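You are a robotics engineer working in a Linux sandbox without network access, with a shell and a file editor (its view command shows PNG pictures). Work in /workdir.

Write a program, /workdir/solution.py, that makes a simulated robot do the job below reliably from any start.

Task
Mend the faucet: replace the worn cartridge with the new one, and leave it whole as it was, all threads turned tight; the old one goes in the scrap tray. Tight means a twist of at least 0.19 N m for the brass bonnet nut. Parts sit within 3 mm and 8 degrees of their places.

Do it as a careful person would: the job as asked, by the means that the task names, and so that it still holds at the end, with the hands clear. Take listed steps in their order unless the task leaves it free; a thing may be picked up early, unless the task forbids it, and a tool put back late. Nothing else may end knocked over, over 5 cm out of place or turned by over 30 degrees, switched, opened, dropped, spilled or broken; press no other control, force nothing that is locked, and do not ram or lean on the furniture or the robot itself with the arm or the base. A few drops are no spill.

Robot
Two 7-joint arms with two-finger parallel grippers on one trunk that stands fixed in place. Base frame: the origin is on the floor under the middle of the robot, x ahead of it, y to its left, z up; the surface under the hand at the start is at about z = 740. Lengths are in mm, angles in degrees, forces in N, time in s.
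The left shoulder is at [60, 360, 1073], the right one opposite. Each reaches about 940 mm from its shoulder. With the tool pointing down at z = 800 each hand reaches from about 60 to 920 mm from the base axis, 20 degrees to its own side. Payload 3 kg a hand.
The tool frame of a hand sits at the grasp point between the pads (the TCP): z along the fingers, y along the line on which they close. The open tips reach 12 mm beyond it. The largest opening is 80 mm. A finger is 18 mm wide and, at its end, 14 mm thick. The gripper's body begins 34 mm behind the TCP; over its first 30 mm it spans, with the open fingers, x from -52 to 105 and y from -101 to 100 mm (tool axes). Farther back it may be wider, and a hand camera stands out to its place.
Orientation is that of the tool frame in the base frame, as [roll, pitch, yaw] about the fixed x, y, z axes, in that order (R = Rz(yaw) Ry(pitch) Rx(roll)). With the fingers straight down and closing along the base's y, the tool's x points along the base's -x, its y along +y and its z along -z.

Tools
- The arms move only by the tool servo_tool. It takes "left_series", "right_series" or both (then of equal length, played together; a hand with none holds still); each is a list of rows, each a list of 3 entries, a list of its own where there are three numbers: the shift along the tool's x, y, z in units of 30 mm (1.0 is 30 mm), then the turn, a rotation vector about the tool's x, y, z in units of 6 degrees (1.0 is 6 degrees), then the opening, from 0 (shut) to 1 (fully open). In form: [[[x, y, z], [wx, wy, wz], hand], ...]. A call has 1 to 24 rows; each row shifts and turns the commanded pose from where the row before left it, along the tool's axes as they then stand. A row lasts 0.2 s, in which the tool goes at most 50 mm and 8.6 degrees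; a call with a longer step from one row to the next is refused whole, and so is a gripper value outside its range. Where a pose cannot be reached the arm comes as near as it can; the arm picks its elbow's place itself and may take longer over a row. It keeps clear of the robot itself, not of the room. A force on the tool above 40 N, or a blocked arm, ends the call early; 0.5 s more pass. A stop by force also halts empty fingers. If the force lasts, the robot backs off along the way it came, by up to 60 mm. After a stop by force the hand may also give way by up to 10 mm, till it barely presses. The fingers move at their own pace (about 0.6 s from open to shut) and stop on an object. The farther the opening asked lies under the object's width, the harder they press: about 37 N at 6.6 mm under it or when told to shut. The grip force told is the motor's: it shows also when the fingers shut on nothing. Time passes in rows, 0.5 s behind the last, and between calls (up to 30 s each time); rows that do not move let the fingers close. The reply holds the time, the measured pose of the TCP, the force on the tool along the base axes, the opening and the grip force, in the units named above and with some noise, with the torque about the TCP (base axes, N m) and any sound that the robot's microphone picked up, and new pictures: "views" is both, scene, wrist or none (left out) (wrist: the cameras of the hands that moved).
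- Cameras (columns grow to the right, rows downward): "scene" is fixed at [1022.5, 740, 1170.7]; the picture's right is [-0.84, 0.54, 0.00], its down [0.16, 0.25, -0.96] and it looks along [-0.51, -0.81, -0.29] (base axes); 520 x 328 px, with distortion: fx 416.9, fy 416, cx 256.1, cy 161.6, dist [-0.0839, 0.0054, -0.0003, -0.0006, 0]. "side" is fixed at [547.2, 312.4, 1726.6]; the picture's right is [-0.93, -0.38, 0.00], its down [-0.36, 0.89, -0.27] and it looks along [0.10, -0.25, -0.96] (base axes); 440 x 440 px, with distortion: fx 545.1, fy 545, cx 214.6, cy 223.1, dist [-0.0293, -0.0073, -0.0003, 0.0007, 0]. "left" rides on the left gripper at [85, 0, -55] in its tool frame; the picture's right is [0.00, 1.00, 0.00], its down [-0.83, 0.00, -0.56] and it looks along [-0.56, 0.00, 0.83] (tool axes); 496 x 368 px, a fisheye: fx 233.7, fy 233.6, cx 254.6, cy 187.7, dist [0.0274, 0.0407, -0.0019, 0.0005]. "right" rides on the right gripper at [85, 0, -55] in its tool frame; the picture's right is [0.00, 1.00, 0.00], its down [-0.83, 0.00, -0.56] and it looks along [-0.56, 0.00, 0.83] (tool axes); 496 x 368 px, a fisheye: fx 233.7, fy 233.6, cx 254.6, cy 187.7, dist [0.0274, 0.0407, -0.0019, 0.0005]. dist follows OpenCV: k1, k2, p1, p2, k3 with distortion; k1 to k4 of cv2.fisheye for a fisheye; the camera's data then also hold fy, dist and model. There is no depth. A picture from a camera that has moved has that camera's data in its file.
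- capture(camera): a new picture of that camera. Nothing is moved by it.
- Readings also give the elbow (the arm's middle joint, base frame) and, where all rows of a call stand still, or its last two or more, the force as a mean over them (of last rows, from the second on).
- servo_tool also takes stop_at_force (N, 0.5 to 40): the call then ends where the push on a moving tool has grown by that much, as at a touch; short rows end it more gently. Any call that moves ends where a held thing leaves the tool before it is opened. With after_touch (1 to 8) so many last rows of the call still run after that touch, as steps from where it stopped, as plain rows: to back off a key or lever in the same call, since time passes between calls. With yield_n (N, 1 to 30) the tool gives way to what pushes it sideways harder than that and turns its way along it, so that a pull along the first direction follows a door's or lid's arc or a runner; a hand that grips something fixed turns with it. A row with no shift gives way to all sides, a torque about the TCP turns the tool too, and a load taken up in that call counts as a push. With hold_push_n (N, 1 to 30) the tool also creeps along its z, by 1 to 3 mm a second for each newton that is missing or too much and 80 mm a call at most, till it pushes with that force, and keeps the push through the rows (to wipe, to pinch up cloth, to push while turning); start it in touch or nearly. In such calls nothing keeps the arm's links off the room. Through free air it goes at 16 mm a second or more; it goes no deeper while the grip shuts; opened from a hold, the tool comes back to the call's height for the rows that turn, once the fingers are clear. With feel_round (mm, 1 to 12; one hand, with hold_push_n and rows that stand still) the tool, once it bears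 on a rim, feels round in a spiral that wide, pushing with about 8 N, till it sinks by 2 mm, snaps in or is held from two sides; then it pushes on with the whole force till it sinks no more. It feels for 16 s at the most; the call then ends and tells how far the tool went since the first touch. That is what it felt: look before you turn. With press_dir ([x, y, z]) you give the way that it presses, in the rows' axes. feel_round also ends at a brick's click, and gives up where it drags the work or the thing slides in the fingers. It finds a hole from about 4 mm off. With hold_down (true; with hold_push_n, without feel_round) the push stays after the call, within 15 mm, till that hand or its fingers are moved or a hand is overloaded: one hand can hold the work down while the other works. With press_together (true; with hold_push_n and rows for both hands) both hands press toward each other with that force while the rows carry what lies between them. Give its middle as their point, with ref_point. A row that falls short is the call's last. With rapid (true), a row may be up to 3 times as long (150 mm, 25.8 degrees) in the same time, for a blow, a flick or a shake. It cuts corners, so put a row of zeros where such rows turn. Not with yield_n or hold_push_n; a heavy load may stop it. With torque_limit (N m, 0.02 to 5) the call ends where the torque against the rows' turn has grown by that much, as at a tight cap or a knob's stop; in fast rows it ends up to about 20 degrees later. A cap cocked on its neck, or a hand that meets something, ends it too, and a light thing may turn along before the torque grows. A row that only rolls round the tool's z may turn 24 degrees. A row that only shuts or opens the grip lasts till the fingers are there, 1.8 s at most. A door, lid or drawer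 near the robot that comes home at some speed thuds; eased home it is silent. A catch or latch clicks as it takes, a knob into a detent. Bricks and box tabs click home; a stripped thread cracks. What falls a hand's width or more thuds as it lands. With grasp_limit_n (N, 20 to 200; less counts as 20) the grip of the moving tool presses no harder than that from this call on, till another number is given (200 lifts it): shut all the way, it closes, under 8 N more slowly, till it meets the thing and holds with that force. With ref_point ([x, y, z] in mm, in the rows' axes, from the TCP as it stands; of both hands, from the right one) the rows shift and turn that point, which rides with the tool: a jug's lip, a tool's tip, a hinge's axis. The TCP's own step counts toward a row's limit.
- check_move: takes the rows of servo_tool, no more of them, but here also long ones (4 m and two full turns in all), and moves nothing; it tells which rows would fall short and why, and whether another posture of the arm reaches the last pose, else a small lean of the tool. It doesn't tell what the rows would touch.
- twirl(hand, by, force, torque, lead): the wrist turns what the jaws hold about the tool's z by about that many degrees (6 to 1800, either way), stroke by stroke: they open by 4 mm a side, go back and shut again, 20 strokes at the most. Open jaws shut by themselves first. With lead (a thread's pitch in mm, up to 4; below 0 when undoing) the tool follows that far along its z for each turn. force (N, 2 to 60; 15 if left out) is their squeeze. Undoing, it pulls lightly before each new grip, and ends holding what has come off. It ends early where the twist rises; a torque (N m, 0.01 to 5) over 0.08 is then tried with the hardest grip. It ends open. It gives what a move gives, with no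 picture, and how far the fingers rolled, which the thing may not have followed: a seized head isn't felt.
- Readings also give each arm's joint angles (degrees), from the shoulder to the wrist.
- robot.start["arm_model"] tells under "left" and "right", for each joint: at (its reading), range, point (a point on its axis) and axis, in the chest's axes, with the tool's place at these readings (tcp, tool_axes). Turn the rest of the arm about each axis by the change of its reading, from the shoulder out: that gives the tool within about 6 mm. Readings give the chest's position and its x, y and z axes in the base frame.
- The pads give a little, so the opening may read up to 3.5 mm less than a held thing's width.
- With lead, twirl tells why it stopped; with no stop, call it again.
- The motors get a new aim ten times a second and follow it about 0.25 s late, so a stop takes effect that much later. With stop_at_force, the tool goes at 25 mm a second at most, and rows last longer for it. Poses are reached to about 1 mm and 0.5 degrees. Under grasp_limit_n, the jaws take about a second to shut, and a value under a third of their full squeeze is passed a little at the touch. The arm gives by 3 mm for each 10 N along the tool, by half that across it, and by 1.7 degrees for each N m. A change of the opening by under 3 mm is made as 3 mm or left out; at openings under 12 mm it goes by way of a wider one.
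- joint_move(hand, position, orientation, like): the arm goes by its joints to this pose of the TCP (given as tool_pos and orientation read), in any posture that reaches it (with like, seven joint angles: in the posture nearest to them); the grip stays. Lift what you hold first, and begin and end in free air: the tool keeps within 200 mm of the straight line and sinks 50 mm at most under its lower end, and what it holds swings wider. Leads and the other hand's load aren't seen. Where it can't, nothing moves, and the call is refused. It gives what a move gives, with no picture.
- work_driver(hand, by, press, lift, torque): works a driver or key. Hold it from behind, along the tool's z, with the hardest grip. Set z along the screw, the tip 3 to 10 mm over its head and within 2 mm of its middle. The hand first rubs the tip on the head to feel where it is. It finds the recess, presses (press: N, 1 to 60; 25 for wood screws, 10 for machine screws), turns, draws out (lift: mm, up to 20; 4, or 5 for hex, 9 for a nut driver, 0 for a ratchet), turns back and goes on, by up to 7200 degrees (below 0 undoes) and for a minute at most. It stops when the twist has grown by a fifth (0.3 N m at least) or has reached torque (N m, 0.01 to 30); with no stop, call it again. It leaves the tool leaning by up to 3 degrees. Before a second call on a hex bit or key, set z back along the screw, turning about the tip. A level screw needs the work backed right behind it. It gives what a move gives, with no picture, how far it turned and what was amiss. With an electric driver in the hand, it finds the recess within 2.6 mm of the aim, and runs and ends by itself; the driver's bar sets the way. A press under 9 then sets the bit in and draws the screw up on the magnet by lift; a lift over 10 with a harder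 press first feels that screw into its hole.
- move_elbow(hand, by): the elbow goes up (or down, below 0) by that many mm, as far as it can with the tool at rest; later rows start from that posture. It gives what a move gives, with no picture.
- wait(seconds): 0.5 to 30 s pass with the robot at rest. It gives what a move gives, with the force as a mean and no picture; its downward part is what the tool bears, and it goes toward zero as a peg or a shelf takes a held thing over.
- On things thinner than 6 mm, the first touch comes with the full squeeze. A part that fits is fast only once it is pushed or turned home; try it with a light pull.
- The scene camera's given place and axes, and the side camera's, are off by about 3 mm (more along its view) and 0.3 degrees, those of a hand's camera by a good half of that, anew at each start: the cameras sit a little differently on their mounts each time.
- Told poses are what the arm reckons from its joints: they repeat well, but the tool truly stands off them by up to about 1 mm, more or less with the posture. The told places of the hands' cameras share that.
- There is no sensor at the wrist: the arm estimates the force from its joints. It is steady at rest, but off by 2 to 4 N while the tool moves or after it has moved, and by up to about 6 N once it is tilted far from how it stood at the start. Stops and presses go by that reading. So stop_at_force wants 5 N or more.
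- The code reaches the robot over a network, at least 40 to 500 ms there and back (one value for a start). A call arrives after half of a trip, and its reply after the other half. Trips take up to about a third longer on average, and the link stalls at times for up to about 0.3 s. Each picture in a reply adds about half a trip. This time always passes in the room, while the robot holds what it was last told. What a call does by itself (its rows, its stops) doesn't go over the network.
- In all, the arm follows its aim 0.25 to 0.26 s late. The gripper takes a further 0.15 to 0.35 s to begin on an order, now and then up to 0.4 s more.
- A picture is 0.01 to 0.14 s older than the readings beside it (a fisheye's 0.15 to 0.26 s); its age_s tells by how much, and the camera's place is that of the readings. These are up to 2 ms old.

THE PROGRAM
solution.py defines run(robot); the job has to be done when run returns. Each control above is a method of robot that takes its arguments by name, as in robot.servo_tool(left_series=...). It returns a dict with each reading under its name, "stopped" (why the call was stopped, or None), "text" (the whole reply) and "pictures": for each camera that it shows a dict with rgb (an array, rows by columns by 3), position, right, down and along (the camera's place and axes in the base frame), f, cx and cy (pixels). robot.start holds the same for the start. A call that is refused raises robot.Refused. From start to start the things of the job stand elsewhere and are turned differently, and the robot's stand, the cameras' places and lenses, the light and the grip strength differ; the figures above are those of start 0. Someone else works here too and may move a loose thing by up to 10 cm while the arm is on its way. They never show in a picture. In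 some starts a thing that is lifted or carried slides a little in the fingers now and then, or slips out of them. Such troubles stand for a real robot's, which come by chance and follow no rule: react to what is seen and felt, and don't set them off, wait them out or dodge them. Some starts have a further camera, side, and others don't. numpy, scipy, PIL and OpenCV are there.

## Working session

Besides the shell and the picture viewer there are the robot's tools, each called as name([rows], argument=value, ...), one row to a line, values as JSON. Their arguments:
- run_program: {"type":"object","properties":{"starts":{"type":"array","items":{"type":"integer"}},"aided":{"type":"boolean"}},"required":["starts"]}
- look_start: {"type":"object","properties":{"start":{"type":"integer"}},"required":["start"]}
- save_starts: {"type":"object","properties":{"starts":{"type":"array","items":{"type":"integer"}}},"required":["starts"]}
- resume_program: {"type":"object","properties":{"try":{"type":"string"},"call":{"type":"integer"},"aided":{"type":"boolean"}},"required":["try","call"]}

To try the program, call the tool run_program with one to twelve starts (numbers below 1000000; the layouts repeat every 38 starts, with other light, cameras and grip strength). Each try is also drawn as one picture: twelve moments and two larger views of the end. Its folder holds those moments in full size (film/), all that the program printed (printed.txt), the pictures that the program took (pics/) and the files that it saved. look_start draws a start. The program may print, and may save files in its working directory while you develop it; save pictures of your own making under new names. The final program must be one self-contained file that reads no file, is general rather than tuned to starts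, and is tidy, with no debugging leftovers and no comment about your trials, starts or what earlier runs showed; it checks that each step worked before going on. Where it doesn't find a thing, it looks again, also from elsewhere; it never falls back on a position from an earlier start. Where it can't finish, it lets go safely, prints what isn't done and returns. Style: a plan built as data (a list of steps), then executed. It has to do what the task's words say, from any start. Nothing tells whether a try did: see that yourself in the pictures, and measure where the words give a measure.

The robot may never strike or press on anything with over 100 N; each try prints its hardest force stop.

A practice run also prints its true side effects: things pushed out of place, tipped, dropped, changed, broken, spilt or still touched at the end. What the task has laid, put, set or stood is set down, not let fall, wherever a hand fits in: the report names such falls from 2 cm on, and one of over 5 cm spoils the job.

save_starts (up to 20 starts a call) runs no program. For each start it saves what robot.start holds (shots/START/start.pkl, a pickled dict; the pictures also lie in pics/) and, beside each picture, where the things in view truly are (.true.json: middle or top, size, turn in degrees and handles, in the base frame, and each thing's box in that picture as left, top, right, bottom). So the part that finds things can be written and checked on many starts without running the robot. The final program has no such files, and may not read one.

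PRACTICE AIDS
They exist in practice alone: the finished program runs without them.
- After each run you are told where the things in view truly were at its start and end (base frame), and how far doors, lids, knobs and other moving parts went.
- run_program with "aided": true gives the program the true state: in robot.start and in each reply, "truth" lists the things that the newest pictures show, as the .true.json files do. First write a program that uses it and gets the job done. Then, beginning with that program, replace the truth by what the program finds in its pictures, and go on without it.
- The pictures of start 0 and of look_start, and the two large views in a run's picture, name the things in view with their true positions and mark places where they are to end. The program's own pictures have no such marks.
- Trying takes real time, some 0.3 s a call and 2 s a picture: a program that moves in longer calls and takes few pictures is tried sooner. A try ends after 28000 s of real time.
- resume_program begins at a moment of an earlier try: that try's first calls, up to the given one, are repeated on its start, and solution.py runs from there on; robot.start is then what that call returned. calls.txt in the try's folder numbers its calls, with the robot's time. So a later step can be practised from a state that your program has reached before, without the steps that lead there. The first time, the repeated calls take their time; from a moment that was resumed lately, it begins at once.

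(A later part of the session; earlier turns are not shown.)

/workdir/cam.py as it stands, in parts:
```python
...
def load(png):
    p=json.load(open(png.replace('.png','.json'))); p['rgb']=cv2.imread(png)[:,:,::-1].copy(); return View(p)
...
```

```bash
cd /workdir; f=$(find runs/022_start0 -name trace.txt); echo $f; grep -v "find_standing\|find_tray\|follow" $f | sed -n 1,215p | cut -c1-200
```

```text
runs/022_start0/trace.txt
[0] STEP find the faucet, the tray and the new cartridge
[1]    mv1 t1.0 [636.0, -248.7, 1099.6] [180.0, -0.1, -180.0] F[0.8, 1.2, -0.9] Tz-0.03 g80.0   
[2]    mv8 t3.5 [399.7, -360.4, 1119.8] [179.9, 0.1, -135.0] F[1.3, 1.5, 0.8] Tz0.09 g80.0   
[3]    mv1 t4.6 [483.2, 204.4, 1050.1] [180.0, -0.1, 180.0] F[-1.6, -1.1, -1.8] Tz-0.09 g80.0   
[4]    mv9 t7.2 [598.1, 96.4, 1050.0] [-179.9, 0.1, -131.2] F[-1.3, -1.1, -0.6] Tz-0.06 g80.0   
[6]    mv17 t11.9 [598.4, 96.7, 1049.9] [-179.7, 0.0, 108.8] F[-1.8, -2.8, 0.4] Tz-0.01 g80.0   
[8]    mv17 t16.5 [598.1, 96.9, 1049.8] [179.9, 0.1, -11.2] F[-1.5, -1.8, -2.1] Tz0.0 g80.0   
[9] find_faucet ((pic5, pic7, pic9), [598.  96. 740.]) -> (0.27, ([617.5 -60.    0. ], 45.00)) 0.8s
[10]    mv2 t18.8 [597.8, 96.9, 1100.2] [179.8, 0.0, -11.2] F[0.4, -3.9, -2.2] Tz-0.06 g80.0   
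[11]    mv19 t23.4 [399.7, 361.1, 1120.3] [-179.8, 0.1, 135.0] F[1.9, -1.1, -1.0] Tz0.05 g80.0   
[12]    mv1 t24.5 [399.8, -360.2, 1119.8] [179.8, 0.0, -135.1] F[0.8, 0.7, -0.6] Tz0.07 g80.0   
[13]    mv22 t29.7 [618.2, -60.8, 1049.4] [-179.9, 0.2, 23.2] F[0.6, 1.3, 1.0] Tz0.09 g80.0   
[15]    mv6 t32.1 [617.6, -60.7, 935.5] [-179.9, 0.2, 23.2] F[0.3, 0.9, 0.5] Tz0.04 g80.0   
[17]    mv9 t35.2 [617.9, -60.2, 935.5] [-179.9, 0.3, -28.7] F[1.6, 0.1, -0.7] Tz0.04 g80.0   
[19]    mv9 t38.2 [617.8, -60.4, 934.9] [-180.0, 0.2, -81.0] F[1.2, 1.2, 0.4] Tz-0.01 g80.0   
[21]    mv9 t41.5 [617.9, -60.4, 935.3] [179.7, 0.0, -132.7] F[-0.4, 0.3, -0.4] Tz0.0 g80.0   
[23]    mv9 t44.5 [618.1, -60.1, 935.2] [179.9, -0.2, 175.1] F[-0.3, 0.3, 0.2] Tz-0.03 g80.0   
[25]    mv9 t47.5 [618.0, -60.7, 935.4] [179.9, -0.2, 123.0] F[1.1, 0.8, -1.3] Tz0.14 g80.0   
[26] measure_faucet ((pic14, pic16, pic18, pic20, pic22, pic24, pic26), ([617.5 -60.    0. ], 45.00)) -> (([617.81 -60.02   0.  ], 44.76), [-0.72  0.53  0.46  0.04 -0.02 -0.03])
[26] find_leaflet ((pic5, pic7, pic9, pic14, pic16, pic18, pic20, pic22, pic24, pic26), [617.81 -60.02   0.  ]) -> ([ 740.43 -131.28  821.37], [-0.62  0.61  0.5 ]) 0.6s
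[26] STEP take off the lever
[26] > take (, lever)
[27]    mv13 t52.9 [618.0, -60.3, 935.2] [179.9, -0.1, -135.4] F[0.5, 0.7, -0.1] Tz0.07 g68.1   
[28]    mv2 t54.1 [618.0, -61.0, 886.2] [179.9, -0.1, -135.4] F[-0.4, 1.1, 1.1] Tz0.07 g68.1   
[29]    mv2 t55.4 [617.6, -59.4, 886.1] [179.9, -0.1, -135.4] F[-0.6, -0.3, 0.0] Tz0.09 g68.1   
[30]    mv2 t56.5 [617.9, -60.7, 886.0] [179.9, -0.1, -135.4] F[-0.7, -0.2, -0.4] Tz0.13 g68.1   
[31]    mv2 t57.7 [617.5, -59.3, 886.1] [179.9, -0.1, -135.4] F[0.5, 0.1, -0.3] Tz0.05 g68.1   
[32]    mv2 t58.9 [617.6, -59.2, 882.1] [179.9, -0.1, -135.4] F[-0.6, 0.6, 1.7] Tz0.19 g68.1   
[32] > grip (, lever)
[33]    mv1 t60.9 [617.6, -59.3, 882.1] [179.9, -0.1, -135.4] F[-0.1, 0.6, 0.8] Tz0.21 g44.6   
[34]    mv10 t63.8 [617.6, -59.8, 895.9] [179.9, -0.1, -135.4] F[2.2, 0.3, -1.2] Tz0.09 g44.6   
[35]    mv2 t65.0 [617.4, -59.7, 935.2] [179.9, -0.2, -135.4] F[1.0, 1.2, -1.8] Tz0.12 g44.6   
[35] > set_down (, )
[35] best_pose (, lever, arr(3108, 3), arr(3108,), arr(3108,), arr(3108,), 28) -> ([ 497.81 -144.02  761.  ], 134.76, 0.00)
[36]    mv13 t68.4 [497.5, -144.8, 935.6] [179.9, 0.0, -45.7] F[1.4, 2.0, -0.6] Tz0.04 g44.6   
[37] best_pose (, lever, arr(3108, 3), arr(3108,), arr(3108,), arr(3108,), 28) -> ([ 497.81 -144.02  761.  ], 134.76, 0.00)
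[38]    mv2 t70.4 [497.6, -144.5, 934.9] [179.9, -0.1, -45.2] F[1.0, 0.8, -0.6] Tz0.0 g44.6   
[39] find_held (pic39, Hold(lever,[ -0.  -0. -21.],p0.0,y0.0), [ 497.6 -144.5  934.9], [[ 0.7  -0.71 -0.  ]
 [-0.71 -0.7  -0.  ]
 [ 0.    0.   -1.  ]]) -> (0.54, [  1.29   0.62 -20.54], 3.49) 0.5s
[39] peak_yaw (arr(360,)) -> 0.84
[39] Hold(lever,[  1.29   0.62 -20.54],p3.5,y0.8)
[39] best_pose (, lever, arr(3108, 3), arr(3108,), arr(3108,), arr(3108,), 28) -> ([ 499.16 -144.5   760.54], 134.76, 3.49)
[40]    mv2 t72.7 [506.5, -152.2, 935.0] [179.9, 3.4, -45.6] F[0.2, 1.2, -1.0] Tz-0.01 g44.6   
[41] find_held (pic41, Hold(lever,[  1.29   0.62 -20.54],p3.5,y0.8), [ 506.5 -152.2  935. ], [[ 0.7  -0.71 -0.04]
 [-0.71 -0.7   0.04]
 [-0.06  0.   -1.  ]]) -> (0.52, [  1.48   0.28 -20.51], 3.55) 0.6s
[41] peak_yaw (arr(360,)) -> 359.86
[41] Hold(lever,[  1.48   0.28 -20.51],p3.5,y359.9)
[42]    mv3 t75.4 [503.0, -148.7, 855.7] [179.9, 3.4, -45.6] F[0.7, 1.8, -0.3] Tz0.04 g44.6   
[43]    mv23 t80.7 [499.4, -144.9, 766.4] [179.9, 3.5, -45.5] F[0.2, -0.7, 0.0] Tz-0.03 g44.6 {'stop_at_force': 7.0}  
[44]    mv7 t82.7 [499.4, -145.2, 761.2] [179.8, 3.4, -45.6] F[2.7, 1.0, 0.5] Tz0.04 g44.6 {'stop_at_force': 7.0} STOP stopped in row 6 (right hand): the force on the tool changed by as much as was as
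[44] > release (, [ 498.15 -144.42  740.  ])
[45]    mv1 t84.1 [498.2, -144.4, 761.3] [179.8, 3.4, -45.5] F[1.0, 1.2, -0.3] Tz0.02 g60.7   
[46]    mv3 t85.5 [500.6, -146.7, 811.2] [-179.7, 3.5, -45.5] F[0.2, 2.0, -1.9] Tz-0.01 g60.7   
[47] STEP take off the dome
[47] > take (, dome)
[48]    mv4 t87.6 [506.2, -152.8, 935.2] [-179.6, 3.4, -45.5] F[0.5, 1.2, -0.9] Tz0.01 g60.7   
[49]    mv8 t90.0 [617.3, -59.6, 935.0] [179.9, 0.1, -105.1] F[1.2, 0.8, -1.0] Tz0.02 g77.7   
[50]    mv3 t91.3 [617.3, -60.0, 852.4] [179.9, 0.2, -104.9] F[0.6, 1.1, 0.9] Tz0.07 g77.7   
[51]    mv2 t92.5 [616.6, -59.7, 852.2] [-180.0, 0.2, -104.9] F[0.9, 0.5, -0.7] Tz0.02 g77.7   
[52]    mv2 t93.7 [618.1, -60.0, 852.3] [-180.0, 0.2, -104.9] F[0.5, 1.0, 0.6] Tz0.01 g77.7   
[53]    mv2 t94.9 [618.1, -59.9, 852.4] [-180.0, 0.2, -104.9] F[0.5, 0.8, 0.7] Tz0.01 g77.7   
[54]    mv2 t96.1 [618.5, -60.0, 848.4] [-180.0, 0.2, -104.9] F[1.0, 0.3, 0.5] Tz0.06 g77.7   
[54] > grip (, dome)
[55]    mv1 t98.0 [618.5, -60.0, 848.4] [179.9, 0.2, -104.9] F[0.6, 0.2, 0.6] Tz0.08 g55.7   
[56]    mv10 t100.8 [618.2, -59.7, 862.0] [179.9, 0.2, -104.9] F[-0.3, 0.2, -2.0] Tz0.0 g55.7   ['heard: pop']
[57]    mv3 t102.2 [618.1, -60.5, 934.3] [179.9, 0.1, -104.9] F[0.4, 1.8, -1.2] Tz-0.03 g55.9   
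[57] > set_down (, )
[57] best_pose (, dome, arr(2448, 3), arr(2448,), arr(2448,), arr(2448,), 28) -> ([ 545.81 -192.02  778.  ], -45.24, 0.00)
[58]    mv17 t106.5 [544.9, -192.2, 934.7] [179.8, -0.1, 135.2] F[1.1, 3.1, -0.7] Tz0.03 g55.9   
[59] find_held (pic59, Hold(dome,[ -0.  -0. -38.],p0.0,y-30.0), [ 544.9 -192.2  934.7], [[-0.71  0.7   0.  ]
 [ 0.7   0.71  0.  ]
 [ 0.    0.   -1.  ]]) -> (0.61, [ -0.74  -0.15 -37.87], -0.46) 0.9s
[59] Hold(dome,[ -0.74  -0.15 -37.87],p-0.5,y-30.0)
[60]    mv2 t109.0 [544.5, -192.2, 872.3] [179.8, -0.1, 134.8] F[1.2, 0.1, -0.5] Tz0.0 g55.9   
[61]    mv23 t114.4 [545.2, -191.7, 782.5] [179.9, -0.1, 134.8] F[0.5, 0.0, 1.7] Tz0.02 g55.9 {'stop_at_force': 7.0}  
[62]    mv7 t116.3 [545.5, -191.7, 778.4] [180.0, 0.1, 134.7] F[-0.7, -0.5, -0.3] Tz-0.01 g55.9 {'stop_at_force': 7.0} STOP stopped in row 6 (right hand): the force on the tool changed by as much as w
[62] > release (, [ 545.13 -191.54  740.  ])
[63]    mv1 t117.7 [545.6, -191.6, 778.4] [180.0, 0.1, 134.7] F[-0.4, -0.2, -0.4] Tz-0.02 g70.8   
[64]    mv3 t119.0 [545.3, -192.0, 827.9] [180.0, 0.1, 134.7] F[1.6, 0.8, -1.2] Tz0.0 g70.8   
[65] STEP unscrew the nut
[66]    mv4 t121.1 [545.4, -192.0, 934.8] [180.0, 0.1, 134.8] F[1.5, 1.1, -1.2] Tz0.01 g70.8   
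[67]    mv5 t123.7 [616.8, -61.7, 936.6] [179.9, -0.3, 128.6] F[1.2, 0.4, -0.9] Tz0.05 g70.8   
[68]    mv3 t125.8 [616.6, -59.2, 849.2] [179.9, -0.2, 128.6] F[0.7, 0.6, -0.2] Tz0.11 g70.8   
[69]    mv2 t127.0 [618.3, -60.4, 849.3] [179.9, -0.2, 128.6] F[0.7, 1.4, 0.4] Tz0.14 g70.8   
[70]    mv2 t128.2 [617.5, -59.9, 849.1] [179.9, -0.2, 128.6] F[1.1, 0.9, 0.3] Tz0.08 g70.8   
[71]    mv2 t129.5 [618.4, -60.5, 849.2] [180.0, -0.2, 128.6] F[0.9, 0.9, -0.5] Tz0.07 g70.8   
[72]    mv2 t130.7 [618.1, -60.4, 845.1] [179.9, -0.2, 128.6] F[0.0, -0.5, 0.3] Tz0.05 g70.8   
[72] > grip (, nut)
[73]    mv1 t132.6 [618.3, -60.1, 845.2] [179.9, -0.2, 128.6] F[2.4, 2.2, 0.5] Tz0.01 g48.8   
[74]    mv1 t133.6 [618.3, -60.1, 845.2] [179.9, -0.2, 128.6] F[0.6, 0.3, -1.1] Tz0.03 g48.8   
[75]    mv16 t137.6 [618.1, -60.3, 846.5] [180.0, 0.0, 18.5] F[0.8, 2.6, -0.4] Tz-0.01 g48.8 {'torque_limit': 1.0}  
[76]    mv5 t139.4 [618.1, -60.3, 846.5] [180.0, 0.0, 18.4] F[5.8, 5.4, -12.4] Tz0.01 g48.8   
[77]    mv1 t140.4 [618.1, -60.3, 846.5] [180.0, 0.0, 18.3] F[3.1, 2.0, -2.3] Tz0.02 g48.8   
[77] > release (, [618.1 -60.3 814.5])
[78]    mv1 t142.2 [618.1, -60.3, 846.5] [180.0, 0.0, 18.3] F[0.6, 1.6, -0.6] Tz-0.06 g63.7   
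[79]    mv12 t145.3 [616.7, -60.3, 847.0] [179.7, -0.4, 128.2] F[1.3, 0.7, -0.7] Tz-0.05 g63.7   
[79] > grip (, nut)
[80]    mv1 t147.2 [617.6, -59.2, 847.0] [179.7, -0.3, 128.6] F[4.2, 1.8, -0.2] Tz0.0 g49.2   
[81]    mv1 t148.3 [617.6, -59.2, 847.0] [179.7, -0.3, 128.6] F[5.2, 2.2, -2.5] Tz0.01 g49.2   
[82]    mv16 t152.4 [619.7, -59.8, 848.3] [179.9, -0.1, 19.2] F[9.0, 2.1, -2.2] Tz-0.1 g49.2 {'torque_limit': 1.0}  
[83]    mv5 t154.4 [619.7, -59.7, 848.3] [-180.0, -0.2, 19.2] F[11.2, 2.2, -12.4] Tz-0.1 g49.2   
[84]    mv1 t155.3 [619.7, -59.7, 848.3] [-180.0, -0.2, 19.2] F[11.3, 3.0, -6.6] Tz-0.03 g49.2   
[84] > release (, [619.81 -59.66 816.3 ])
[85]    mv1 t157.0 [619.7, -59.5, 848.4] [180.0, -0.2, 19.0] F[0.4, -1.0, -0.2] Tz-0.06 g63.2   
[86]    mv12 t160.2 [617.2, -59.7, 848.6] [179.8, -0.5, 128.4] F[0.4, 1.2, -0.2] Tz0.12 g63.2   
[86] > grip (, nut)
[87]    mv1 t162.1 [617.7, -59.1, 849.4] [179.7, -0.4, 128.8] F[2.2, 2.7, 0.6] Tz0.03 g48.1   
[88]    mv1 t163.1 [617.7, -59.1, 849.4] [179.7, -0.4, 128.8] F[3.8, 3.6, -3.7] Tz0.04 g48.1   
[89]    mv16 t167.1 [619.2, -59.8, 850.4] [-179.8, -0.3, 19.1] F[6.4, 2.0, -3.3] Tz0.08 g47.8 {'torque_limit': 1.0}  
[90]    mv5 t168.8 [618.7, -59.9, 850.5] [-180.0, -0.3, 19.0] F[10.7, 4.0, -15.9] Tz0.05 g47.6   
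[91]    mv1 t169.8 [618.7, -59.9, 850.5] [-179.9, -0.3, 19.0] F[6.7, 1.6, -5.8] Tz0.03 g47.6   
[91] > release (, [618.84 -59.79 818.5 ])
[92]    mv1 t171.6 [618.8, -59.9, 850.5] [-179.9, -0.3, 19.2] F[-0.4, 0.4, -1.5] Tz0.05 g63.7   
[93]    mv12 t174.8 [617.0, -60.5, 851.7] [180.0, -0.3, 128.4] F[2.0, 0.1, -1.2] Tz0.05 g63.7   
[93] > grip (, nut)
[94]    mv1 t176.7 [617.9, -59.7, 851.8] [179.9, -0.3, 128.8] F[5.5, 1.6, -0.2] Tz0.07 g49.0   
[95]    mv1 t177.7 [617.9, -59.7, 851.8] [179.9, -0.3, 128.8] F[7.3, 2.6, -4.3] Tz0.06 g49.0   
[96]    mv16 t181.6 [618.9, -59.7, 853.3] [-180.0, -0.1, 19.0] F[8.0, 1.4, -3.6] Tz0.0 g49.0 {'torque_limit': 1.0}  
[97]    mv5 t183.4 [618.8, -59.7, 853.4] [-179.8, 0.0, 19.2] F[12.7, 4.0, -15.4] Tz0.09 g49.0   
[98]    mv1 t184.6 [618.8, -59.7, 853.3] [-179.8, 0.0, 19.1] F[9.2, 1.8, -5.7] Tz0.08 g49.0   
[98] > release (, [618.76 -59.59 821.3 ])
[99]    mv1 t186.4 [618.8, -59.6, 853.4] [-179.8, 0.0, 19.2] F[1.1, 1.0, -1.1] Tz0.04 g63.9   
[100]    mv12 t189.7 [616.8, -60.0, 853.7] [179.8, -0.4, 128.7] F[1.4, 0.3, -0.6] Tz0.03 g63.9   
[100] > grip (, nut)
[101]    mv1 t191.6 [617.6, -59.2, 853.8] [179.7, -0.4, 128.9] F[3.7, 3.4, 0.1] Tz-0.04 g49.0   
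[102]    mv1 t192.6 [617.6, -59.2, 853.8] [179.7, -0.4, 128.9] F[4.3, 3.5, -1.9] Tz-0.05 g49.0   
[103]    mv16 t196.6 [618.2, -60.3, 855.9] [-179.7, -0.2, 19.3] F[4.1, 0.5, -2.3] Tz0.05 g48.8 {'torque_limit': 1.0}  
[104]    mv5 t198.4 [616.9, -59.8, 860.6] [-179.6, -0.2, 19.1] F[1.9, 0.4, -2.5] Tz0.03 g48.8   
[104] STEP take off the nut
[104] > take (, nut)
[105]    mv3 t199.8 [616.6, -60.9, 936.1] [-179.6, -0.1, 19.1] F[0.9, 0.7, -2.5] Tz0.02 g48.8   
[105] > set_down (, )
[105] best_pose (, nut, arr(3024, 3), arr(3024,), arr(3024,), arr(3024,), 28) -> ([485.81  59.98 772.  ], 228.27, 0.00)
[106]    mv7 t202.0 [483.8, 57.5, 937.1] [-179.7, -0.1, 49.1] F[0.3, 0.3, -3.2] Tz-0.02 g48.8   
[107] best_pose (, nut, arr(3024, 3), arr(3024,), arr(3024,), arr(3024,), 28) -> ([485.81  59.98 772.  ], 228.27, 0.00)
[108]    mv2 t203.9 [483.5, 57.7, 936.9] [-179.7, -0.1, 49.0] F[-0.1, 0.5, -2.7] Tz-0.03 g48.8   
[109] find_held (pic109, Hold(nut,[ -0.  -0. -32.],p0.0,y1096.5), [483.5  57.7 936.9], [[ 0.66  0.75 -0.  ]
 [ 0.75 -0.66  0.  ]
 [ 0.   -0.01 -1.  ]]) -> (0.74, [  1.55  -0.51 -36.88], 1.93) 0.6s
[109] Hold(nut,[  1.55  -0.51 -36.88],p1.9,y1096.5)
[109] best_pose (, nut, arr(3024, 3), arr(3024,), arr(3024,), arr(3024,), 28) -> ([487.23  48.8  776.88], 228.27, 1.93)
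[110]    mv2 t206.4 [488.6, 50.1, 937.2] [-179.5, 1.8, 49.1] F[-0.1, 1.5, -0.7] Tz0.05 g48.8   
[111] find_held (pic111, Hold(nut,[  1.55  -0.51 -36.88],p1.9,y1096.5), [488.6  50.1 937.2], [[ 0.65  0.76 -0.03]
 [ 0.76 -0.65 -0.02]
 [-0.03 -0.01 -1.  ]]) -> (0.73, [  1.55  -0.8  -36.62], 1.96) 0.6s
[111] Hold(nut,[  1.55  -0.8  -36.62],p2.0,y1096.5)
[112]    mv2 t208.9 [486.7, 49.4, 869.0] [-179.6, 1.7, 49.1] F[-0.4, -0.1, 0.6] Tz0.11 g48.8   
[113]    mv22 t214.1 [485.3, 47.6, 785.9] [-179.9, 1.7, 49.1] F[0.3, 0.2, 0.0] Tz0.02 g48.8 {'stop_at_force': 7.0}  
[114]    mv7 t216.4 [485.1, 47.6, 777.9] [-180.0, 1.7, 49.1] F[1.2, 1.6, 0.4] Tz0.1 g48.8 {'stop_at_force': 7.0} STOP stopped in row 7 (right hand): the force on the tool changed by as much as was ask
[114] > release (, [483.59  47.08 740.  ])
[115]    mv1 t217.8 [485.1, 47.6, 778.0] [-180.0, 1.7, 49.1] F[1.1, 1.2, 0.7] Tz0.09 g63.7   
[116]    mv3 t219.2 [485.7, 48.5, 827.5] [-180.0, 1.7, 49.1] F[0.6, 0.9, 0.2] Tz0.02 g63.7   
[117] STEP take off the ring
[117] > take (, ring)
[118]    mv4 t221.3 [488.3, 50.5, 935.1] [-179.9, 1.6, 49.1] F[1.7, 1.1, -0.8] Tz0.06 g63.7   
[119]    mv20 t226.0 [617.5, -60.7, 933.0] [179.5, 0.1, -105.5] F[0.8, 1.8, -0.3] Tz-0.04 g55.9   
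[120]    mv3 t227.5 [617.7, -60.6, 857.8] [179.6, 0.1, -105.3] F[1.1, -0.2, 0.0] Tz-0.03 g55.9   
[121]    mv2 t228.7 [617.5, -60.6, 857.9] [179.6, 0.1, -105.2] F[0.9, -0.1, -0.3] Tz-0.02 g55.9   
[122]    mv2 t229.9 [618.3, -59.8, 856.8] [179.6, 0.1, -105.2] F[1.4, 0.0, 0.8] Tz0.01 g55.9   
[123]    mv2 t231.1 [617.3, -59.2, 857.0] [179.6, 0.1, -105.2] F[2.0, -0.8, 0.1] Tz0.0 g55.9   
[124]    mv2 t232.2 [617.3, -59.2, 853.1] [179.6, 0.1, -105.3] F[1.4, 0.3, 0.5] Tz-0.02 g55.9   
[124] > grip (, ring)
[125]    mv1 t234.1 [617.3, -59.2, 853.1] [179.6, 0.1, -105.3] F[1.2, 0.1, 0.5] Tz-0.01 g32.7   
[126]    mv10 t237.0 [617.4, -59.5, 867.6] [179.6, 0.1, -105.3] F[1.4, 0.4, -1.3] Tz0.0 g32.7   
[127]    mv2 t238.2 [617.4, -60.0, 933.5] [179.5, 0.0, -105.3] F[0.7, 1.0, -1.2] Tz0.01 g32.7   
[127] > set_down (, )
[127] best_pose (, ring, arr(4212, 3), arr(4212,), arr(4212,), arr(4212,), 28) -> ([ 545.81 -132.02  754.5 ], 44.76, 0.00)
[128]    mv5 t240.2 [545.5, -133.1, 933.8] [179.5, -0.3, -135.3] F[0.9, 0.7, -0.3] Tz0.08 g32.7   
[129] find_held (pic129, Hold(ring,[ -0.   -0.  -14.5],p0.0,y-30.0), [ 545.5 -133.1  933.8], [[-0.71 -0.7  -0.01]
 [-0.7   0.71  0.  ]
 [ 0.01  0.01 -1.  ]]) -> (0.62, [  0.51   0.54 -13.02], -1.52) 0.7s
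[129] Hold(ring,[  0.51   0.54 -13.02],p-1.5,y-30.0)
[130]    mv3 t242.8 [545.3, -132.0, 847.9] [179.5, -0.3, -135.2] F[-0.4, 1.5, 1.6] Tz0.08 g32.7   
[131]    mv23 t248.2 [545.0, -131.9, 758.4] [179.5, -0.3, -135.2] F[0.4, 1.0, 1.1] Tz0.04 g32.7 {'stop_at_force': 7.0}  
[132]    mv7 t250.2 [545.6, -131.5, 753.0] [179.5, -0.3, -135.2] F[0.8, 1.4, 0.5] Tz0.0 g32.7 {'stop_at_force': 7.0} STOP stopped in row 6 (right hand): the force on the tool changed by as much as was
[132] > release (, [ 545.7  -130.48  740.  ])
[133]    mv1 t251.6 [544.8, -132.3, 753.0] [179.5, -0.3, -135.2] F[1.1, 2.1, 0.0] Tz-0.01 g48.5   
[134]    mv3 t253.0 [545.0, -132.2, 802.8] [180.0, -0.1, -135.2] F[0.6, 2.6, -0.1] Tz0.0 g48.5   
[135] STEP put the worn cartridge in the tray
[135] > take (, worn cartridge)
[136]    mv4 t255.1 [544.3, -132.0, 934.9] [180.0, -0.2, -135.2] F[1.3, 1.0, -0.6] Tz-0.02 g48.5   
[137]    mv3 t256.5 [616.1, -60.7, 935.6] [-179.7, 0.0, -135.2] F[0.2, -0.7, 0.0] Tz0.01 g31.5   
[138]    mv2 t257.7 [616.9, -61.5, 870.5] [-179.7, 0.2, -135.3] F[0.5, 1.2, -0.5] Tz0.0 g31.5   
[139]    mv2 t258.9 [617.5, -59.3, 870.6] [-179.7, 0.2, -135.3] F[-0.1, 1.0, 0.3] Tz0.07 g31.5   
[140]    mv2 t260.1 [617.6, -59.4, 870.6] [-179.7, 0.2, -135.3] F[-0.1, 1.2, 0.3] Tz0.04 g31.5   
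[141]    mv2 t261.2 [618.0, -61.1, 870.6] [-179.7, 0.2, -135.3] F[0.3, 0.6, 0.8] Tz0.0 g31.5   
[142]    mv2 t262.4 [618.1, -60.8, 866.3] [-179.7, 0.2, -135.3] F[0.1, 0.9, 1.2] Tz0.07 g31.5   
[142] > grip (, worn cartridge)
[143]    mv1 t263.8 [618.0, -60.8, 866.3] [-179.7, 0.2, -135.5] F[-0.3, 1.1, 1.3] Tz-0.1 g9.0   
[144]    mv10 t266.6 [618.4, -60.6, 880.4] [-179.7, 0.2, -135.3] F[1.3, 1.0, -1.0] Tz-0.04 g9.0   
[145]    mv2 t267.8 [617.6, -60.6, 934.8] [-179.7, 0.1, -135.2] F[1.4, 1.8, -2.0] Tz0.01 g9.0   
[145] > set_down (, )
[145] best_pose (, worn cartridge, arr(7290, 3), arr(7290,), arr(7290,), arr(7290,), 12) -> ([584.  90. 808.], 80.00, 0.00)
[146]    mv6 t270.0 [581.8, 89.2, 934.7] [-179.7, 0.2, -99.9] F[0.6, -0.7, 0.6] Tz0.07 g9.0   
[147] best_pose (, worn cartridge, arr(7290, 3), arr(7290,), arr(7290,), arr(7290,), 12) -> ([604. 104. 808.], 80.00, 0.00)
[148]    mv2 t271.9 [602.5, 102.9, 935.2] [-179.6, 0.2, -100.0] F[0.6, 0.9, -2.1] Tz0.13 g9.0   
[149] find_held (pic149, Hold(worn cartridge,[ -0.  -0. -64.],p0.0,y0.0), [602.5 102.9 935.2], [[-0.17 -0.98  0.01]
 [-0.98  0.17  0.  ]
 [-0.   -0.01 -1.  ]]) -> (0.59, [  0.95   0.24 -63.71], 0.15) 0.7s
[149] Hold(worn cartridge,[  0.95   0.24 -63.71],p0.2,y0.0)
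[150]    mv2 t274.7 [603.1, 103.1, 899.2] [-179.6, 0.2, -100.0] F[0.8, 1.5, 0.5] Tz0.03 g9.0   
[151]    mv22 t280.0 [603.3, 103.3, 813.9] [-179.7, 0.2, -100.0] F[1.5, 1.6, 0.7] Tz-0.01 g9.0 {'stop_at_force': 7.0}  
[152]    mv7 t282.1 [603.6, 103.3, 808.1] [-179.7, 0.2, -100.0] F[1.4, 1.6, -0.2] Tz0.11 g9.0 {'stop_at_force': 7.0} STOP stopped in row 7 (right hand): the force on the tool changed by as much as was
[152] > release (, [603.87 104.27 744.  ])
[153]    mv1 t283.3 [603.6, 103.3, 808.0] [-179.7, 0.2, -100.0] F[1.3, 1.6, -0.2] Tz0.12 g25.1   
[154]    mv3 t284.7 [603.5, 103.5, 858.0] [-179.7, 0.2, -100.0] F[0.4, 0.7, -1.0] Tz0.0 g25.1   
[155] STEP push in the new cartridge
[155] > lower_onto_faucet (, new cartridge)
[155] > take (, new cartridge)
[156]    mv3 t286.7 [603.4, 103.0, 934.8] [179.8, 0.3, -100.0] F[1.4, 0.6, -1.0] Tz-0.06 g32.0   
[156] > read_yaw (, new cartridge)
[157]    mv16 t290.6 [455.4, -24.7, 934.8] [179.9, 0.1, 155.2] F[1.7, 0.8, -0.1] Tz-0.06 g32.0   
[159]    mv16 t295.4 [454.9, -26.0, 935.0] [-179.8, 0.0, -94.9] F[0.5, 0.4, -0.4] Tz-0.01 g32.0   
```

```bash
cd /workdir; f=runs/022_start0/trace.txt; grep -v "find_standing\|find_tray\|follow" $f | sed -n 216,275p | cut -c1-150; python - <<'E'
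import sys,pickle; sys.path.insert(0,'dev'); import core
L=pickle.load(open('runs/022_start0/log.pkl','rb'))
print(L['calls'][43][2]['text']); print(L['calls'][55][2].keys()); print(L['calls'][55][2]['text'][-300:])
E
grep "find_standing\|find_tray" $f | sed -n 1,50p | cut -c1-150
```

```text
[161]    mv16 t300.2 [455.1, -25.6, 935.0] [179.9, 0.1, 15.2] F[0.2, 1.0, -1.0] Tz0.1 g32.0   
[162] peak_yaw (arr(360,)) -> 270.34
[162] best_pose (, new cartridge, arr(140, 3), arr(140,), arr(140,), arr(140,), 15) -> ([455.26 -25.37 804.  ], 0.34, 0.00)
[163]    mv24 t306.4 [455.1, -25.7, 934.8] [-179.9, -0.1, -172.0] F[1.3, 0.8, 1.6] Tz0.05 g32.0   
[164]    mv2 t307.6 [455.0, -25.6, 934.7] [-179.9, -0.1, -179.5] F[1.4, 1.2, 0.2] Tz0.08 g32.0   
[166]    mv3 t309.6 [454.6, -26.0, 847.4] [-179.9, -0.2, -179.4] F[1.1, 1.1, 0.3] Tz-0.01 g32.0   
[167]    mv2 t310.8 [455.0, -25.6, 840.3] [-179.9, -0.1, -179.4] F[1.9, 1.1, 1.1] Tz0.14 g32.0 {'stop_at_force': 7.0}  
[169]    mv1 t312.3 [454.9, -25.7, 840.2] [-179.9, -0.1, -179.4] F[1.8, 0.8, 1.2] Tz0.12 g32.0   
[170]    mv9 t315.0 [455.1, -26.2, 804.1] [-179.9, -0.2, -179.4] F[2.3, 1.7, 0.8] Tz0.07 g32.0 {'stop_at_force': 7.0}  
[170] > grip (, new cartridge)
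[171]    mv1 t316.4 [455.1, -26.3, 804.1] [-179.9, -0.2, -179.4] F[2.1, 1.7, 0.9] Tz0.08 g9.0   
[172]    mv4 t318.2 [455.1, -26.6, 935.5] [-179.9, -0.2, -179.4] F[0.2, 0.0, -0.5] Tz0.05 g9.0   
[173]    mv18 t322.6 [617.2, -60.2, 935.6] [-180.0, 0.0, -45.2] F[0.0, 0.9, -1.1] Tz0.03 g9.0   
[174] find_held (pic174, Hold(new cartridge,[ -0.  -0. -64.],p0.0,y270.0), [617.2 -60.2 935.6], [[ 0.7  -0.71  0.  ]
 [-0.71 -0.7   0.  ]
 [ 0.   -0.   -1.  ]]) -> (0.69, [  2.26   0.09 -64.02], 0.64) 0.7s
[174] Hold(new cartridge,[  2.26   0.09 -64.02],p0.6,y90.0)
[174] > take (, new cartridge)
[175]    mv24 t329.4 [615.8, -58.5, 935.1] [179.9, 0.8, 134.9] F[1.3, 0.3, -0.6] Tz0.0 g9.0   
[176] find_held (pic176, Hold(new cartridge,[  2.26   0.09 -64.02],p0.6,y90.0), [615.8 -58.5 935.1], [[-0.71  0.71  0.01]
 [ 0.71  0.71 -0.01]
 [-0.01  0.   -1.  ]]) -> (0.69, [  1.6   -0.06 -64.15], 0.96) 0.6s
[176] Hold(new cartridge,[  1.6   -0.06 -64.15],p1.0,y90.0)
[177]    mv1 t331.4 [615.9, -58.5, 935.1] [179.9, 0.8, 134.9] F[1.3, 0.3, -0.6] Tz-0.01 g9.0   
[178]    mv2 t332.6 [616.7, -58.9, 934.9] [179.9, 0.8, 134.9] F[0.7, 0.7, -1.2] Tz0.0 g9.0   
[179]    mv12 t335.9 [616.2, -58.8, 887.0] [179.9, 0.8, 134.9] F[0.8, 1.1, -0.4] Tz0.1 g9.0 {'stop_at_force': 7.0}  
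[180]    mv2 t337.1 [617.0, -59.3, 886.9] [179.9, 0.8, 134.9] F[1.3, 1.6, -0.2] Tz0.07 g9.0   
[181]    mv2 t338.3 [617.0, -59.3, 886.8] [179.9, 0.8, 134.9] F[1.1, 1.4, -0.2] Tz0.07 g9.0   
[182]    mv2 t339.5 [616.1, -58.8, 886.8] [179.9, 0.8, 134.9] F[1.2, 1.0, 0.2] Tz0.05 g9.0   
[183]    mv11 t341.2 [616.8, -58.6, 884.9] [180.0, 0.8, 134.9] F[1.1, 1.4, -0.5] Tz0.01 g9.0 {'stop_at_force': 7.0} STOP stopped in row 4 (right hand)
[184]    mv1 t342.1 [616.8, -58.9, 888.7] [180.0, 0.8, 134.9] F[1.5, 1.0, -2.5] Tz0.01 g9.0   
[185]    mv12 t343.8 [617.2, -59.0, 884.9] [179.9, 0.8, 134.9] F[0.8, 1.5, 0.6] Tz0.1 g9.0 {'stop_at_force': 7.0} STOP stopped in row 4 (right hand): 
[186]    mv1 t344.8 [616.0, -58.5, 888.4] [180.0, 0.8, 134.9] F[0.8, 1.6, -1.0] Tz-0.08 g9.0   
[187]    mv2 t345.9 [618.1, -59.6, 888.4] [179.9, 0.8, 134.9] F[0.5, 1.6, -0.7] Tz0.0 g9.0   
[188]    mv2 t347.1 [617.1, -59.1, 888.3] [179.9, 0.8, 134.9] F[1.5, 0.3, -1.1] Tz-0.03 g9.0   
[189]    mv2 t348.4 [618.0, -58.6, 888.7] [179.9, 0.8, 134.9] F[1.3, 1.0, -1.0] Tz-0.02 g9.0   
[190]    mv12 t350.1 [618.5, -58.7, 884.9] [180.0, 0.8, 134.9] F[2.6, 1.4, 0.3] Tz0.01 g9.0 {'stop_at_force': 7.0} STOP stopped in row 5 (right hand):
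[191]    mv1 t351.1 [618.4, -58.6, 888.6] [180.0, 0.8, 134.9] F[0.5, 0.9, -1.2] Tz-0.05 g9.0   
[192]    mv2 t352.3 [617.1, -59.0, 888.6] [179.9, 0.8, 134.9] F[1.7, 1.1, -1.0] Tz-0.04 g9.0   
[193]    mv2 t353.5 [616.9, -57.7, 888.5] [179.9, 0.8, 134.9] F[2.2, 0.0, -0.6] Tz-0.06 g9.0   
[194]    mv2 t354.6 [617.2, -59.3, 888.3] [179.9, 0.8, 134.9] F[1.9, 0.5, -0.4] Tz-0.01 g9.0   
[195]    mv12 t356.4 [617.9, -58.9, 884.4] [179.9, 0.8, 134.9] F[1.5, 0.2, -0.2] Tz-0.04 g9.0 {'stop_at_force': 7.0} STOP stopped in row 5 (right hand
[196]    mv1 t357.4 [617.6, -58.7, 888.7] [180.0, 0.8, 134.9] F[0.5, 0.5, -1.7] Tz-0.06 g9.0   
[197]    mv2 t358.6 [616.9, -58.4, 888.4] [179.9, 0.8, 134.9] F[1.1, 0.6, 0.0] Tz-0.03 g9.0   
[198]    mv2 t359.8 [615.9, -57.6, 888.2] [179.9, 0.8, 134.9] F[1.6, 0.1, -0.4] Tz-0.02 g9.0   
[199]    mv2 t361.0 [616.3, -59.3, 888.1] [179.9, 0.8, 134.9] F[1.6, 1.5, -0.2] Tz-0.01 g9.0   
[200]    mv12 t362.7 [617.3, -58.7, 884.4] [180.0, 0.8, 134.9] F[1.0, 1.7, 0.1] Tz0.12 g9.0 {'stop_at_force': 7.0} STOP stopped in row 5 (right hand):
[201]    mv1 t363.7 [616.2, -58.3, 888.2] [-179.5, 0.9, 134.9] F[1.9, 2.2, -1.4] Tz0.04 g9.0   
[202]    mv2 t364.9 [616.4, -59.0, 888.1] [-179.6, 0.9, 134.9] F[1.2, 2.0, -1.5] Tz0.04 g9.0   
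[203]    mv2 t366.1 [616.4, -59.0, 888.1] [-179.6, 0.9, 134.9] F[1.2, 1.9, -1.6] Tz0.04 g9.0   
[204]    mv2 t367.3 [616.4, -59.0, 888.1] [-179.6, 0.9, 134.9] F[1.2, 2.0, -1.5] Tz0.03 g9.0   
[205]    mv12 t368.9 [616.7, -58.6, 884.3] [-179.6, 0.9, 134.9] F[1.2, 0.8, 0.9] Tz-0.01 g9.0 {'stop_at_force': 7.0} STOP stopped in row 4 (right hand
[206]    mv1 t369.8 [616.8, -58.8, 888.4] [179.8, 1.3, 134.9] F[0.6, 0.0, -0.8] Tz-0.01 g9.0   
[207]    mv2 t371.0 [615.1, -58.9, 888.1] [179.8, 1.3, 134.9] F[1.6, 0.7, -0.9] Tz0.02 g9.0   
[208]    mv2 t372.2 [616.2, -59.5, 888.1] [179.8, 1.3, 134.9] F[1.6, 2.3, 0.3] Tz0.01 g9.0   
[209]    mv2 t373.4 [616.2, -59.5, 888.1] [179.8, 1.3, 134.9] F[1.5, 2.1, -0.1] Tz0.03 g9.0   
[210]    mv12 t375.1 [616.4, -59.2, 884.3] [179.8, 1.2, 134.9] F[0.9, 1.5, 1.3] Tz0.02 g9.0 {'stop_at_force': 7.0} STOP stopped in row 5 (right hand):
[211]    mv1 t376.1 [616.1, -60.0, 887.8] [179.8, 1.3, 134.9] F[1.2, -0.4, -1.7] Tz0.04 g9.0   
[212]    mv2 t377.3 [616.7, -59.2, 888.7] [179.8, 1.3, 134.9] F[1.7, -0.4, -2.2] Tz0.06 g9.0   
[213]    mv12 t379.0 [617.1, -58.8, 884.3] [179.8, 1.2, 134.9] F[1.9, 2.1, -0.8] Tz0.07 g9.0 {'stop_at_force': 7.0} STOP stopped in row 4 (right hand)
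time_s: 82.7
left_tool_pos: [400.0, 360.3, 1121.1]
left_orientation: [-179.9, -0.1, 134.9]
left_wrist_force: [-0.5, -1.6, 0.9]
left_torque: [0.36, 0.03, 0.03]
left_finger_gap: 80.0
left_grip_force: 0.1
left_joint angles: [-26.3, -42.9, 21.6, 147.2, 15.0, 74.3, -59.4]
left_elbow: [-69.1, 262.1, 1357.1]
right_tool_pos: [499.4, -145.2, 761.2]
right_orientation: [179.8, 3.4, -45.6]
right_wrist_force: [2.7, 1.0, 0.5]
right_torque: [-0.23, 0.11, 0.04]
right_finger_gap: 44.6
right_grip_force: 37.3
right_joint angles: [41.3, 28.4, -12.3, 135.1, 27.2, 20.1, -129.9]
right_elbow: [238.1, -226.9, 1312.9]
right joints allow a turn about the tool's z of: [270.0, -140.0]
chest position: [0.0, -0.0, 1073.0]
chest axes: [[1.0, 0.0, 0.0], [0.0, 1.0, 0.0], [0.0, 0.0, 1.0]]
stopped in row 6 (right hand): the force on the tool changed by as much as was asked; the commanded pose now lies on the row's line, as far along as the tool got
dict_keys(['stopped', 'text', 'time_s', 'left_tool_pos', 'left_orientation', 'left_wrist_force', 'left_torque', 'left_finger_gap', 'left_grip_force', 'left_joint angles', 'left_elbow', 'right_tool_pos', 'right_orientation', 'right_wrist_force', 'right_torque', 'right_finger_gap', 'right_grip_force', 'right_joint angles', 'right_elbow', "right joints allow a turn about the tool's z of", 'chest position', 'chest axes', 'heard', 'truth', 'pictures'])
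ight_grip_force: 37.1
right_joint angles: [50.2, 32.9, -23.5, 107.9, 18.8, 42.8, -58.9]
right_elbow: [235.9, -200.1, 1297.0]
right joints allow a turn about the tool's z of: [200.0, -190.0]
chest position: [0.0, -0.0, 1073.0]
chest axes: [[1.0, 0.0, 0.0], [0.0, 1.0, 0.0], [0.0, 0.0, 1.0]]
heard: pop
[9] find_tray ((pic5, pic7, pic9), [598.  96. 740.], 150) -> (0.79, ([602. 104. 740.], 28.00))
[26] find_standing (pic14, new cartridge, arr(108364, 3)) -> (0.63, [455.06 -23.93 740.  ])
[26] find_standing (pic16, new cartridge, arr(108364, 3)) -> (0.64, [455.02 -24.2  740.  ])
[26] find_standing (pic18, new cartridge, arr(108364, 3)) -> (0.55, [455.38 -24.61 740.  ])
[26] find_standing (pic20, new cartridge, arr(108364, 3)) -> (0.72, [454.89 -24.79 740.  ])
[26] find_standing (pic22, new cartridge, arr(108364, 3)) -> (0.76, [455.05 -24.54 740.  ])
[26] find_standing (pic24, new cartridge, arr(108364, 3)) -> (0.22, [826.1  144.22 740.  ])
[26] find_standing (pic26, new cartridge, arr(108364, 3)) -> (0.78, [454.88 -25.   740.  ])
[37] find_tray ((pic37), [602. 104. 740.], 0) -> (0.66, ([584.  98. 740.], 116.00))
[37] find_tray ((pic37), [602. 104. 740.], 130) -> (0.66, ([584.  98. 740.], 116.00))
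[37] find_standing (pic37, new cartridge, arr(13, 13, 3)) -> (0.48, [455.72 -24.73 740.  ])
[39] find_tray ((pic39), [584.  98. 740.], 0) -> (0.67, ([594. 116. 740.], 20.00))
[39] find_tray ((pic39), [584.  98. 740.], 130) -> (0.65, ([584.  98. 740.], 116.00))
[39] find_standing (pic39, new cartridge, arr(13, 13, 3)) -> (0.50, [455.25 -25.04 740.  ])
[41] find_tray ((pic41), [584.  98. 740.], 0) -> (0.64, ([592. 118. 740.], 28.00))
[41] find_tray ((pic41), [584.  98. 740.], 130) -> (0.63, ([584. 100. 740.], 116.00))
[41] find_standing (pic41, new cartridge, arr(13, 13, 3)) -> (0.52, [455.69 -24.59 740.  ])
[47] find_standing (pic47, lever, arr(35, 35, 3)) -> (0.45, [ 498.3  -144.43  740.  ])
[59] find_standing (pic59, lever, arr(13, 13, 3)) -> (0.53, [ 498.3  -144.11  740.  ])
[65] find_standing (pic65, dome, arr(35, 35, 3)) -> (0.67, [ 544.95 -191.48  740.  ])
[107] find_tray ((pic107), [584. 100. 740.], 0) -> (0.70, ([588.  90. 740.], 140.00))
[107] find_tray ((pic107), [584. 100. 740.], 130) -> (0.69, ([588.  90. 740.], 140.00))
[107] find_standing (pic107, new cartridge, arr(13, 13, 3)) -> (0.41, [454.24 -25.34 740.  ])
[107] find_standing (pic107, lever, arr(13, 13, 3)) -> (0.44, [ 497.48 -144.66  740.  ])
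[107] find_standing (pic107, dome, arr(13, 13, 3)) -> (0.51, [ 543.89 -192.41  740.  ])
[109] find_tray ((pic109), [588.  90. 740.], 0) -> (0.70, ([588.  90. 740.], 140.00))
[109] find_tray ((pic109), [588.  90. 740.], 130) -> (0.69, ([588.  90. 740.], 140.00))
[109] find_standing (pic109, new cartridge, arr(13, 13, 3)) -> (0.40, [454.43 -25.84 740.  ])
[109] find_standing (pic109, lever, arr(13, 13, 3)) -> (0.43, [ 497.51 -144.75  740.  ])
[109] find_standing (pic109, dome, arr(13, 13, 3)) -> (0.46, [ 544.12 -192.62  740.  ])
[111] find_tray ((pic111), [588.  90. 740.], 0) -> (0.66, ([584.  90. 740.], 132.00))
[111] find_tray ((pic111), [588.  90. 740.], 130) -> (0.66, ([584.  90. 740.], 132.00))
[111] find_standing (pic111, new cartridge, arr(13, 13, 3)) -> (0.40, [454.62 -25.64 740.  ])
[111] find_standing (pic111, lever, arr(13, 13, 3)) -> (0.42, [ 497.65 -144.67  740.  ])
[111] find_standing (pic111, dome, arr(13, 13, 3)) -> (0.48, [ 544.03 -192.21  740.  ])
[117] find_standing (pic117, nut, arr(35, 35, 3)) -> (0.72, [483.34  46.78 740.  ])
[129] find_standing (pic129, new cartridge, arr(13, 13, 3)) -> (0.70, [455.61 -24.95 740.  ])
[129] find_standing (pic129, lever, arr(13, 13, 3)) -> (0.56, [ 498.43 -144.49  740.  ])
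[129] find_standing (pic129, dome, arr(13, 13, 3)) -> (0.64, [ 545.08 -191.7   740.  ])
[129] find_standing (pic129, nut, arr(13, 13, 3)) -> (0.77, [484.35  47.52 740.  ])
[135] find_standing (pic135, ring, arr(35, 35, 3)) -> (0.73, [ 544.31 -132.36  740.  ])
[147] find_tray ((pic147), [584.  90. 740.], 0) -> (0.78, ([600. 102. 740.], 20.00))
[147] find_tray ((pic147), [584.  90. 740.], 130) -> (0.76, ([604. 104. 740.], 24.00))
[147] find_standing (pic147, new cartridge, arr(13, 13, 3)) -> (0.00, None)
[147] find_standing (pic147, new cartridge, arr(29823, 3)) -> (0.24, [459.39 -19.47 740.  ])
[147] find_standing (pic147, nut, arr(13, 13, 3)) -> (0.71, [483.74  47.38 740.  ])
[149] find_tray ((pic149), [604. 104. 740.], 0) -> (0.77, ([602. 106. 740.], 24.00))
[149] find_tray ((pic149), [604. 104. 740.], 130) -> (0.77, ([602. 106. 740.], 24.00))
[149] find_standing (pic149, nut, arr(13, 13, 3)) -> (0.73, [483.43  47.49 740.  ])
[155] find_standing (pic155, worn cartridge, arr(35, 35, 3)) -> (0.56, [603.54 103.98 744.  ])
```

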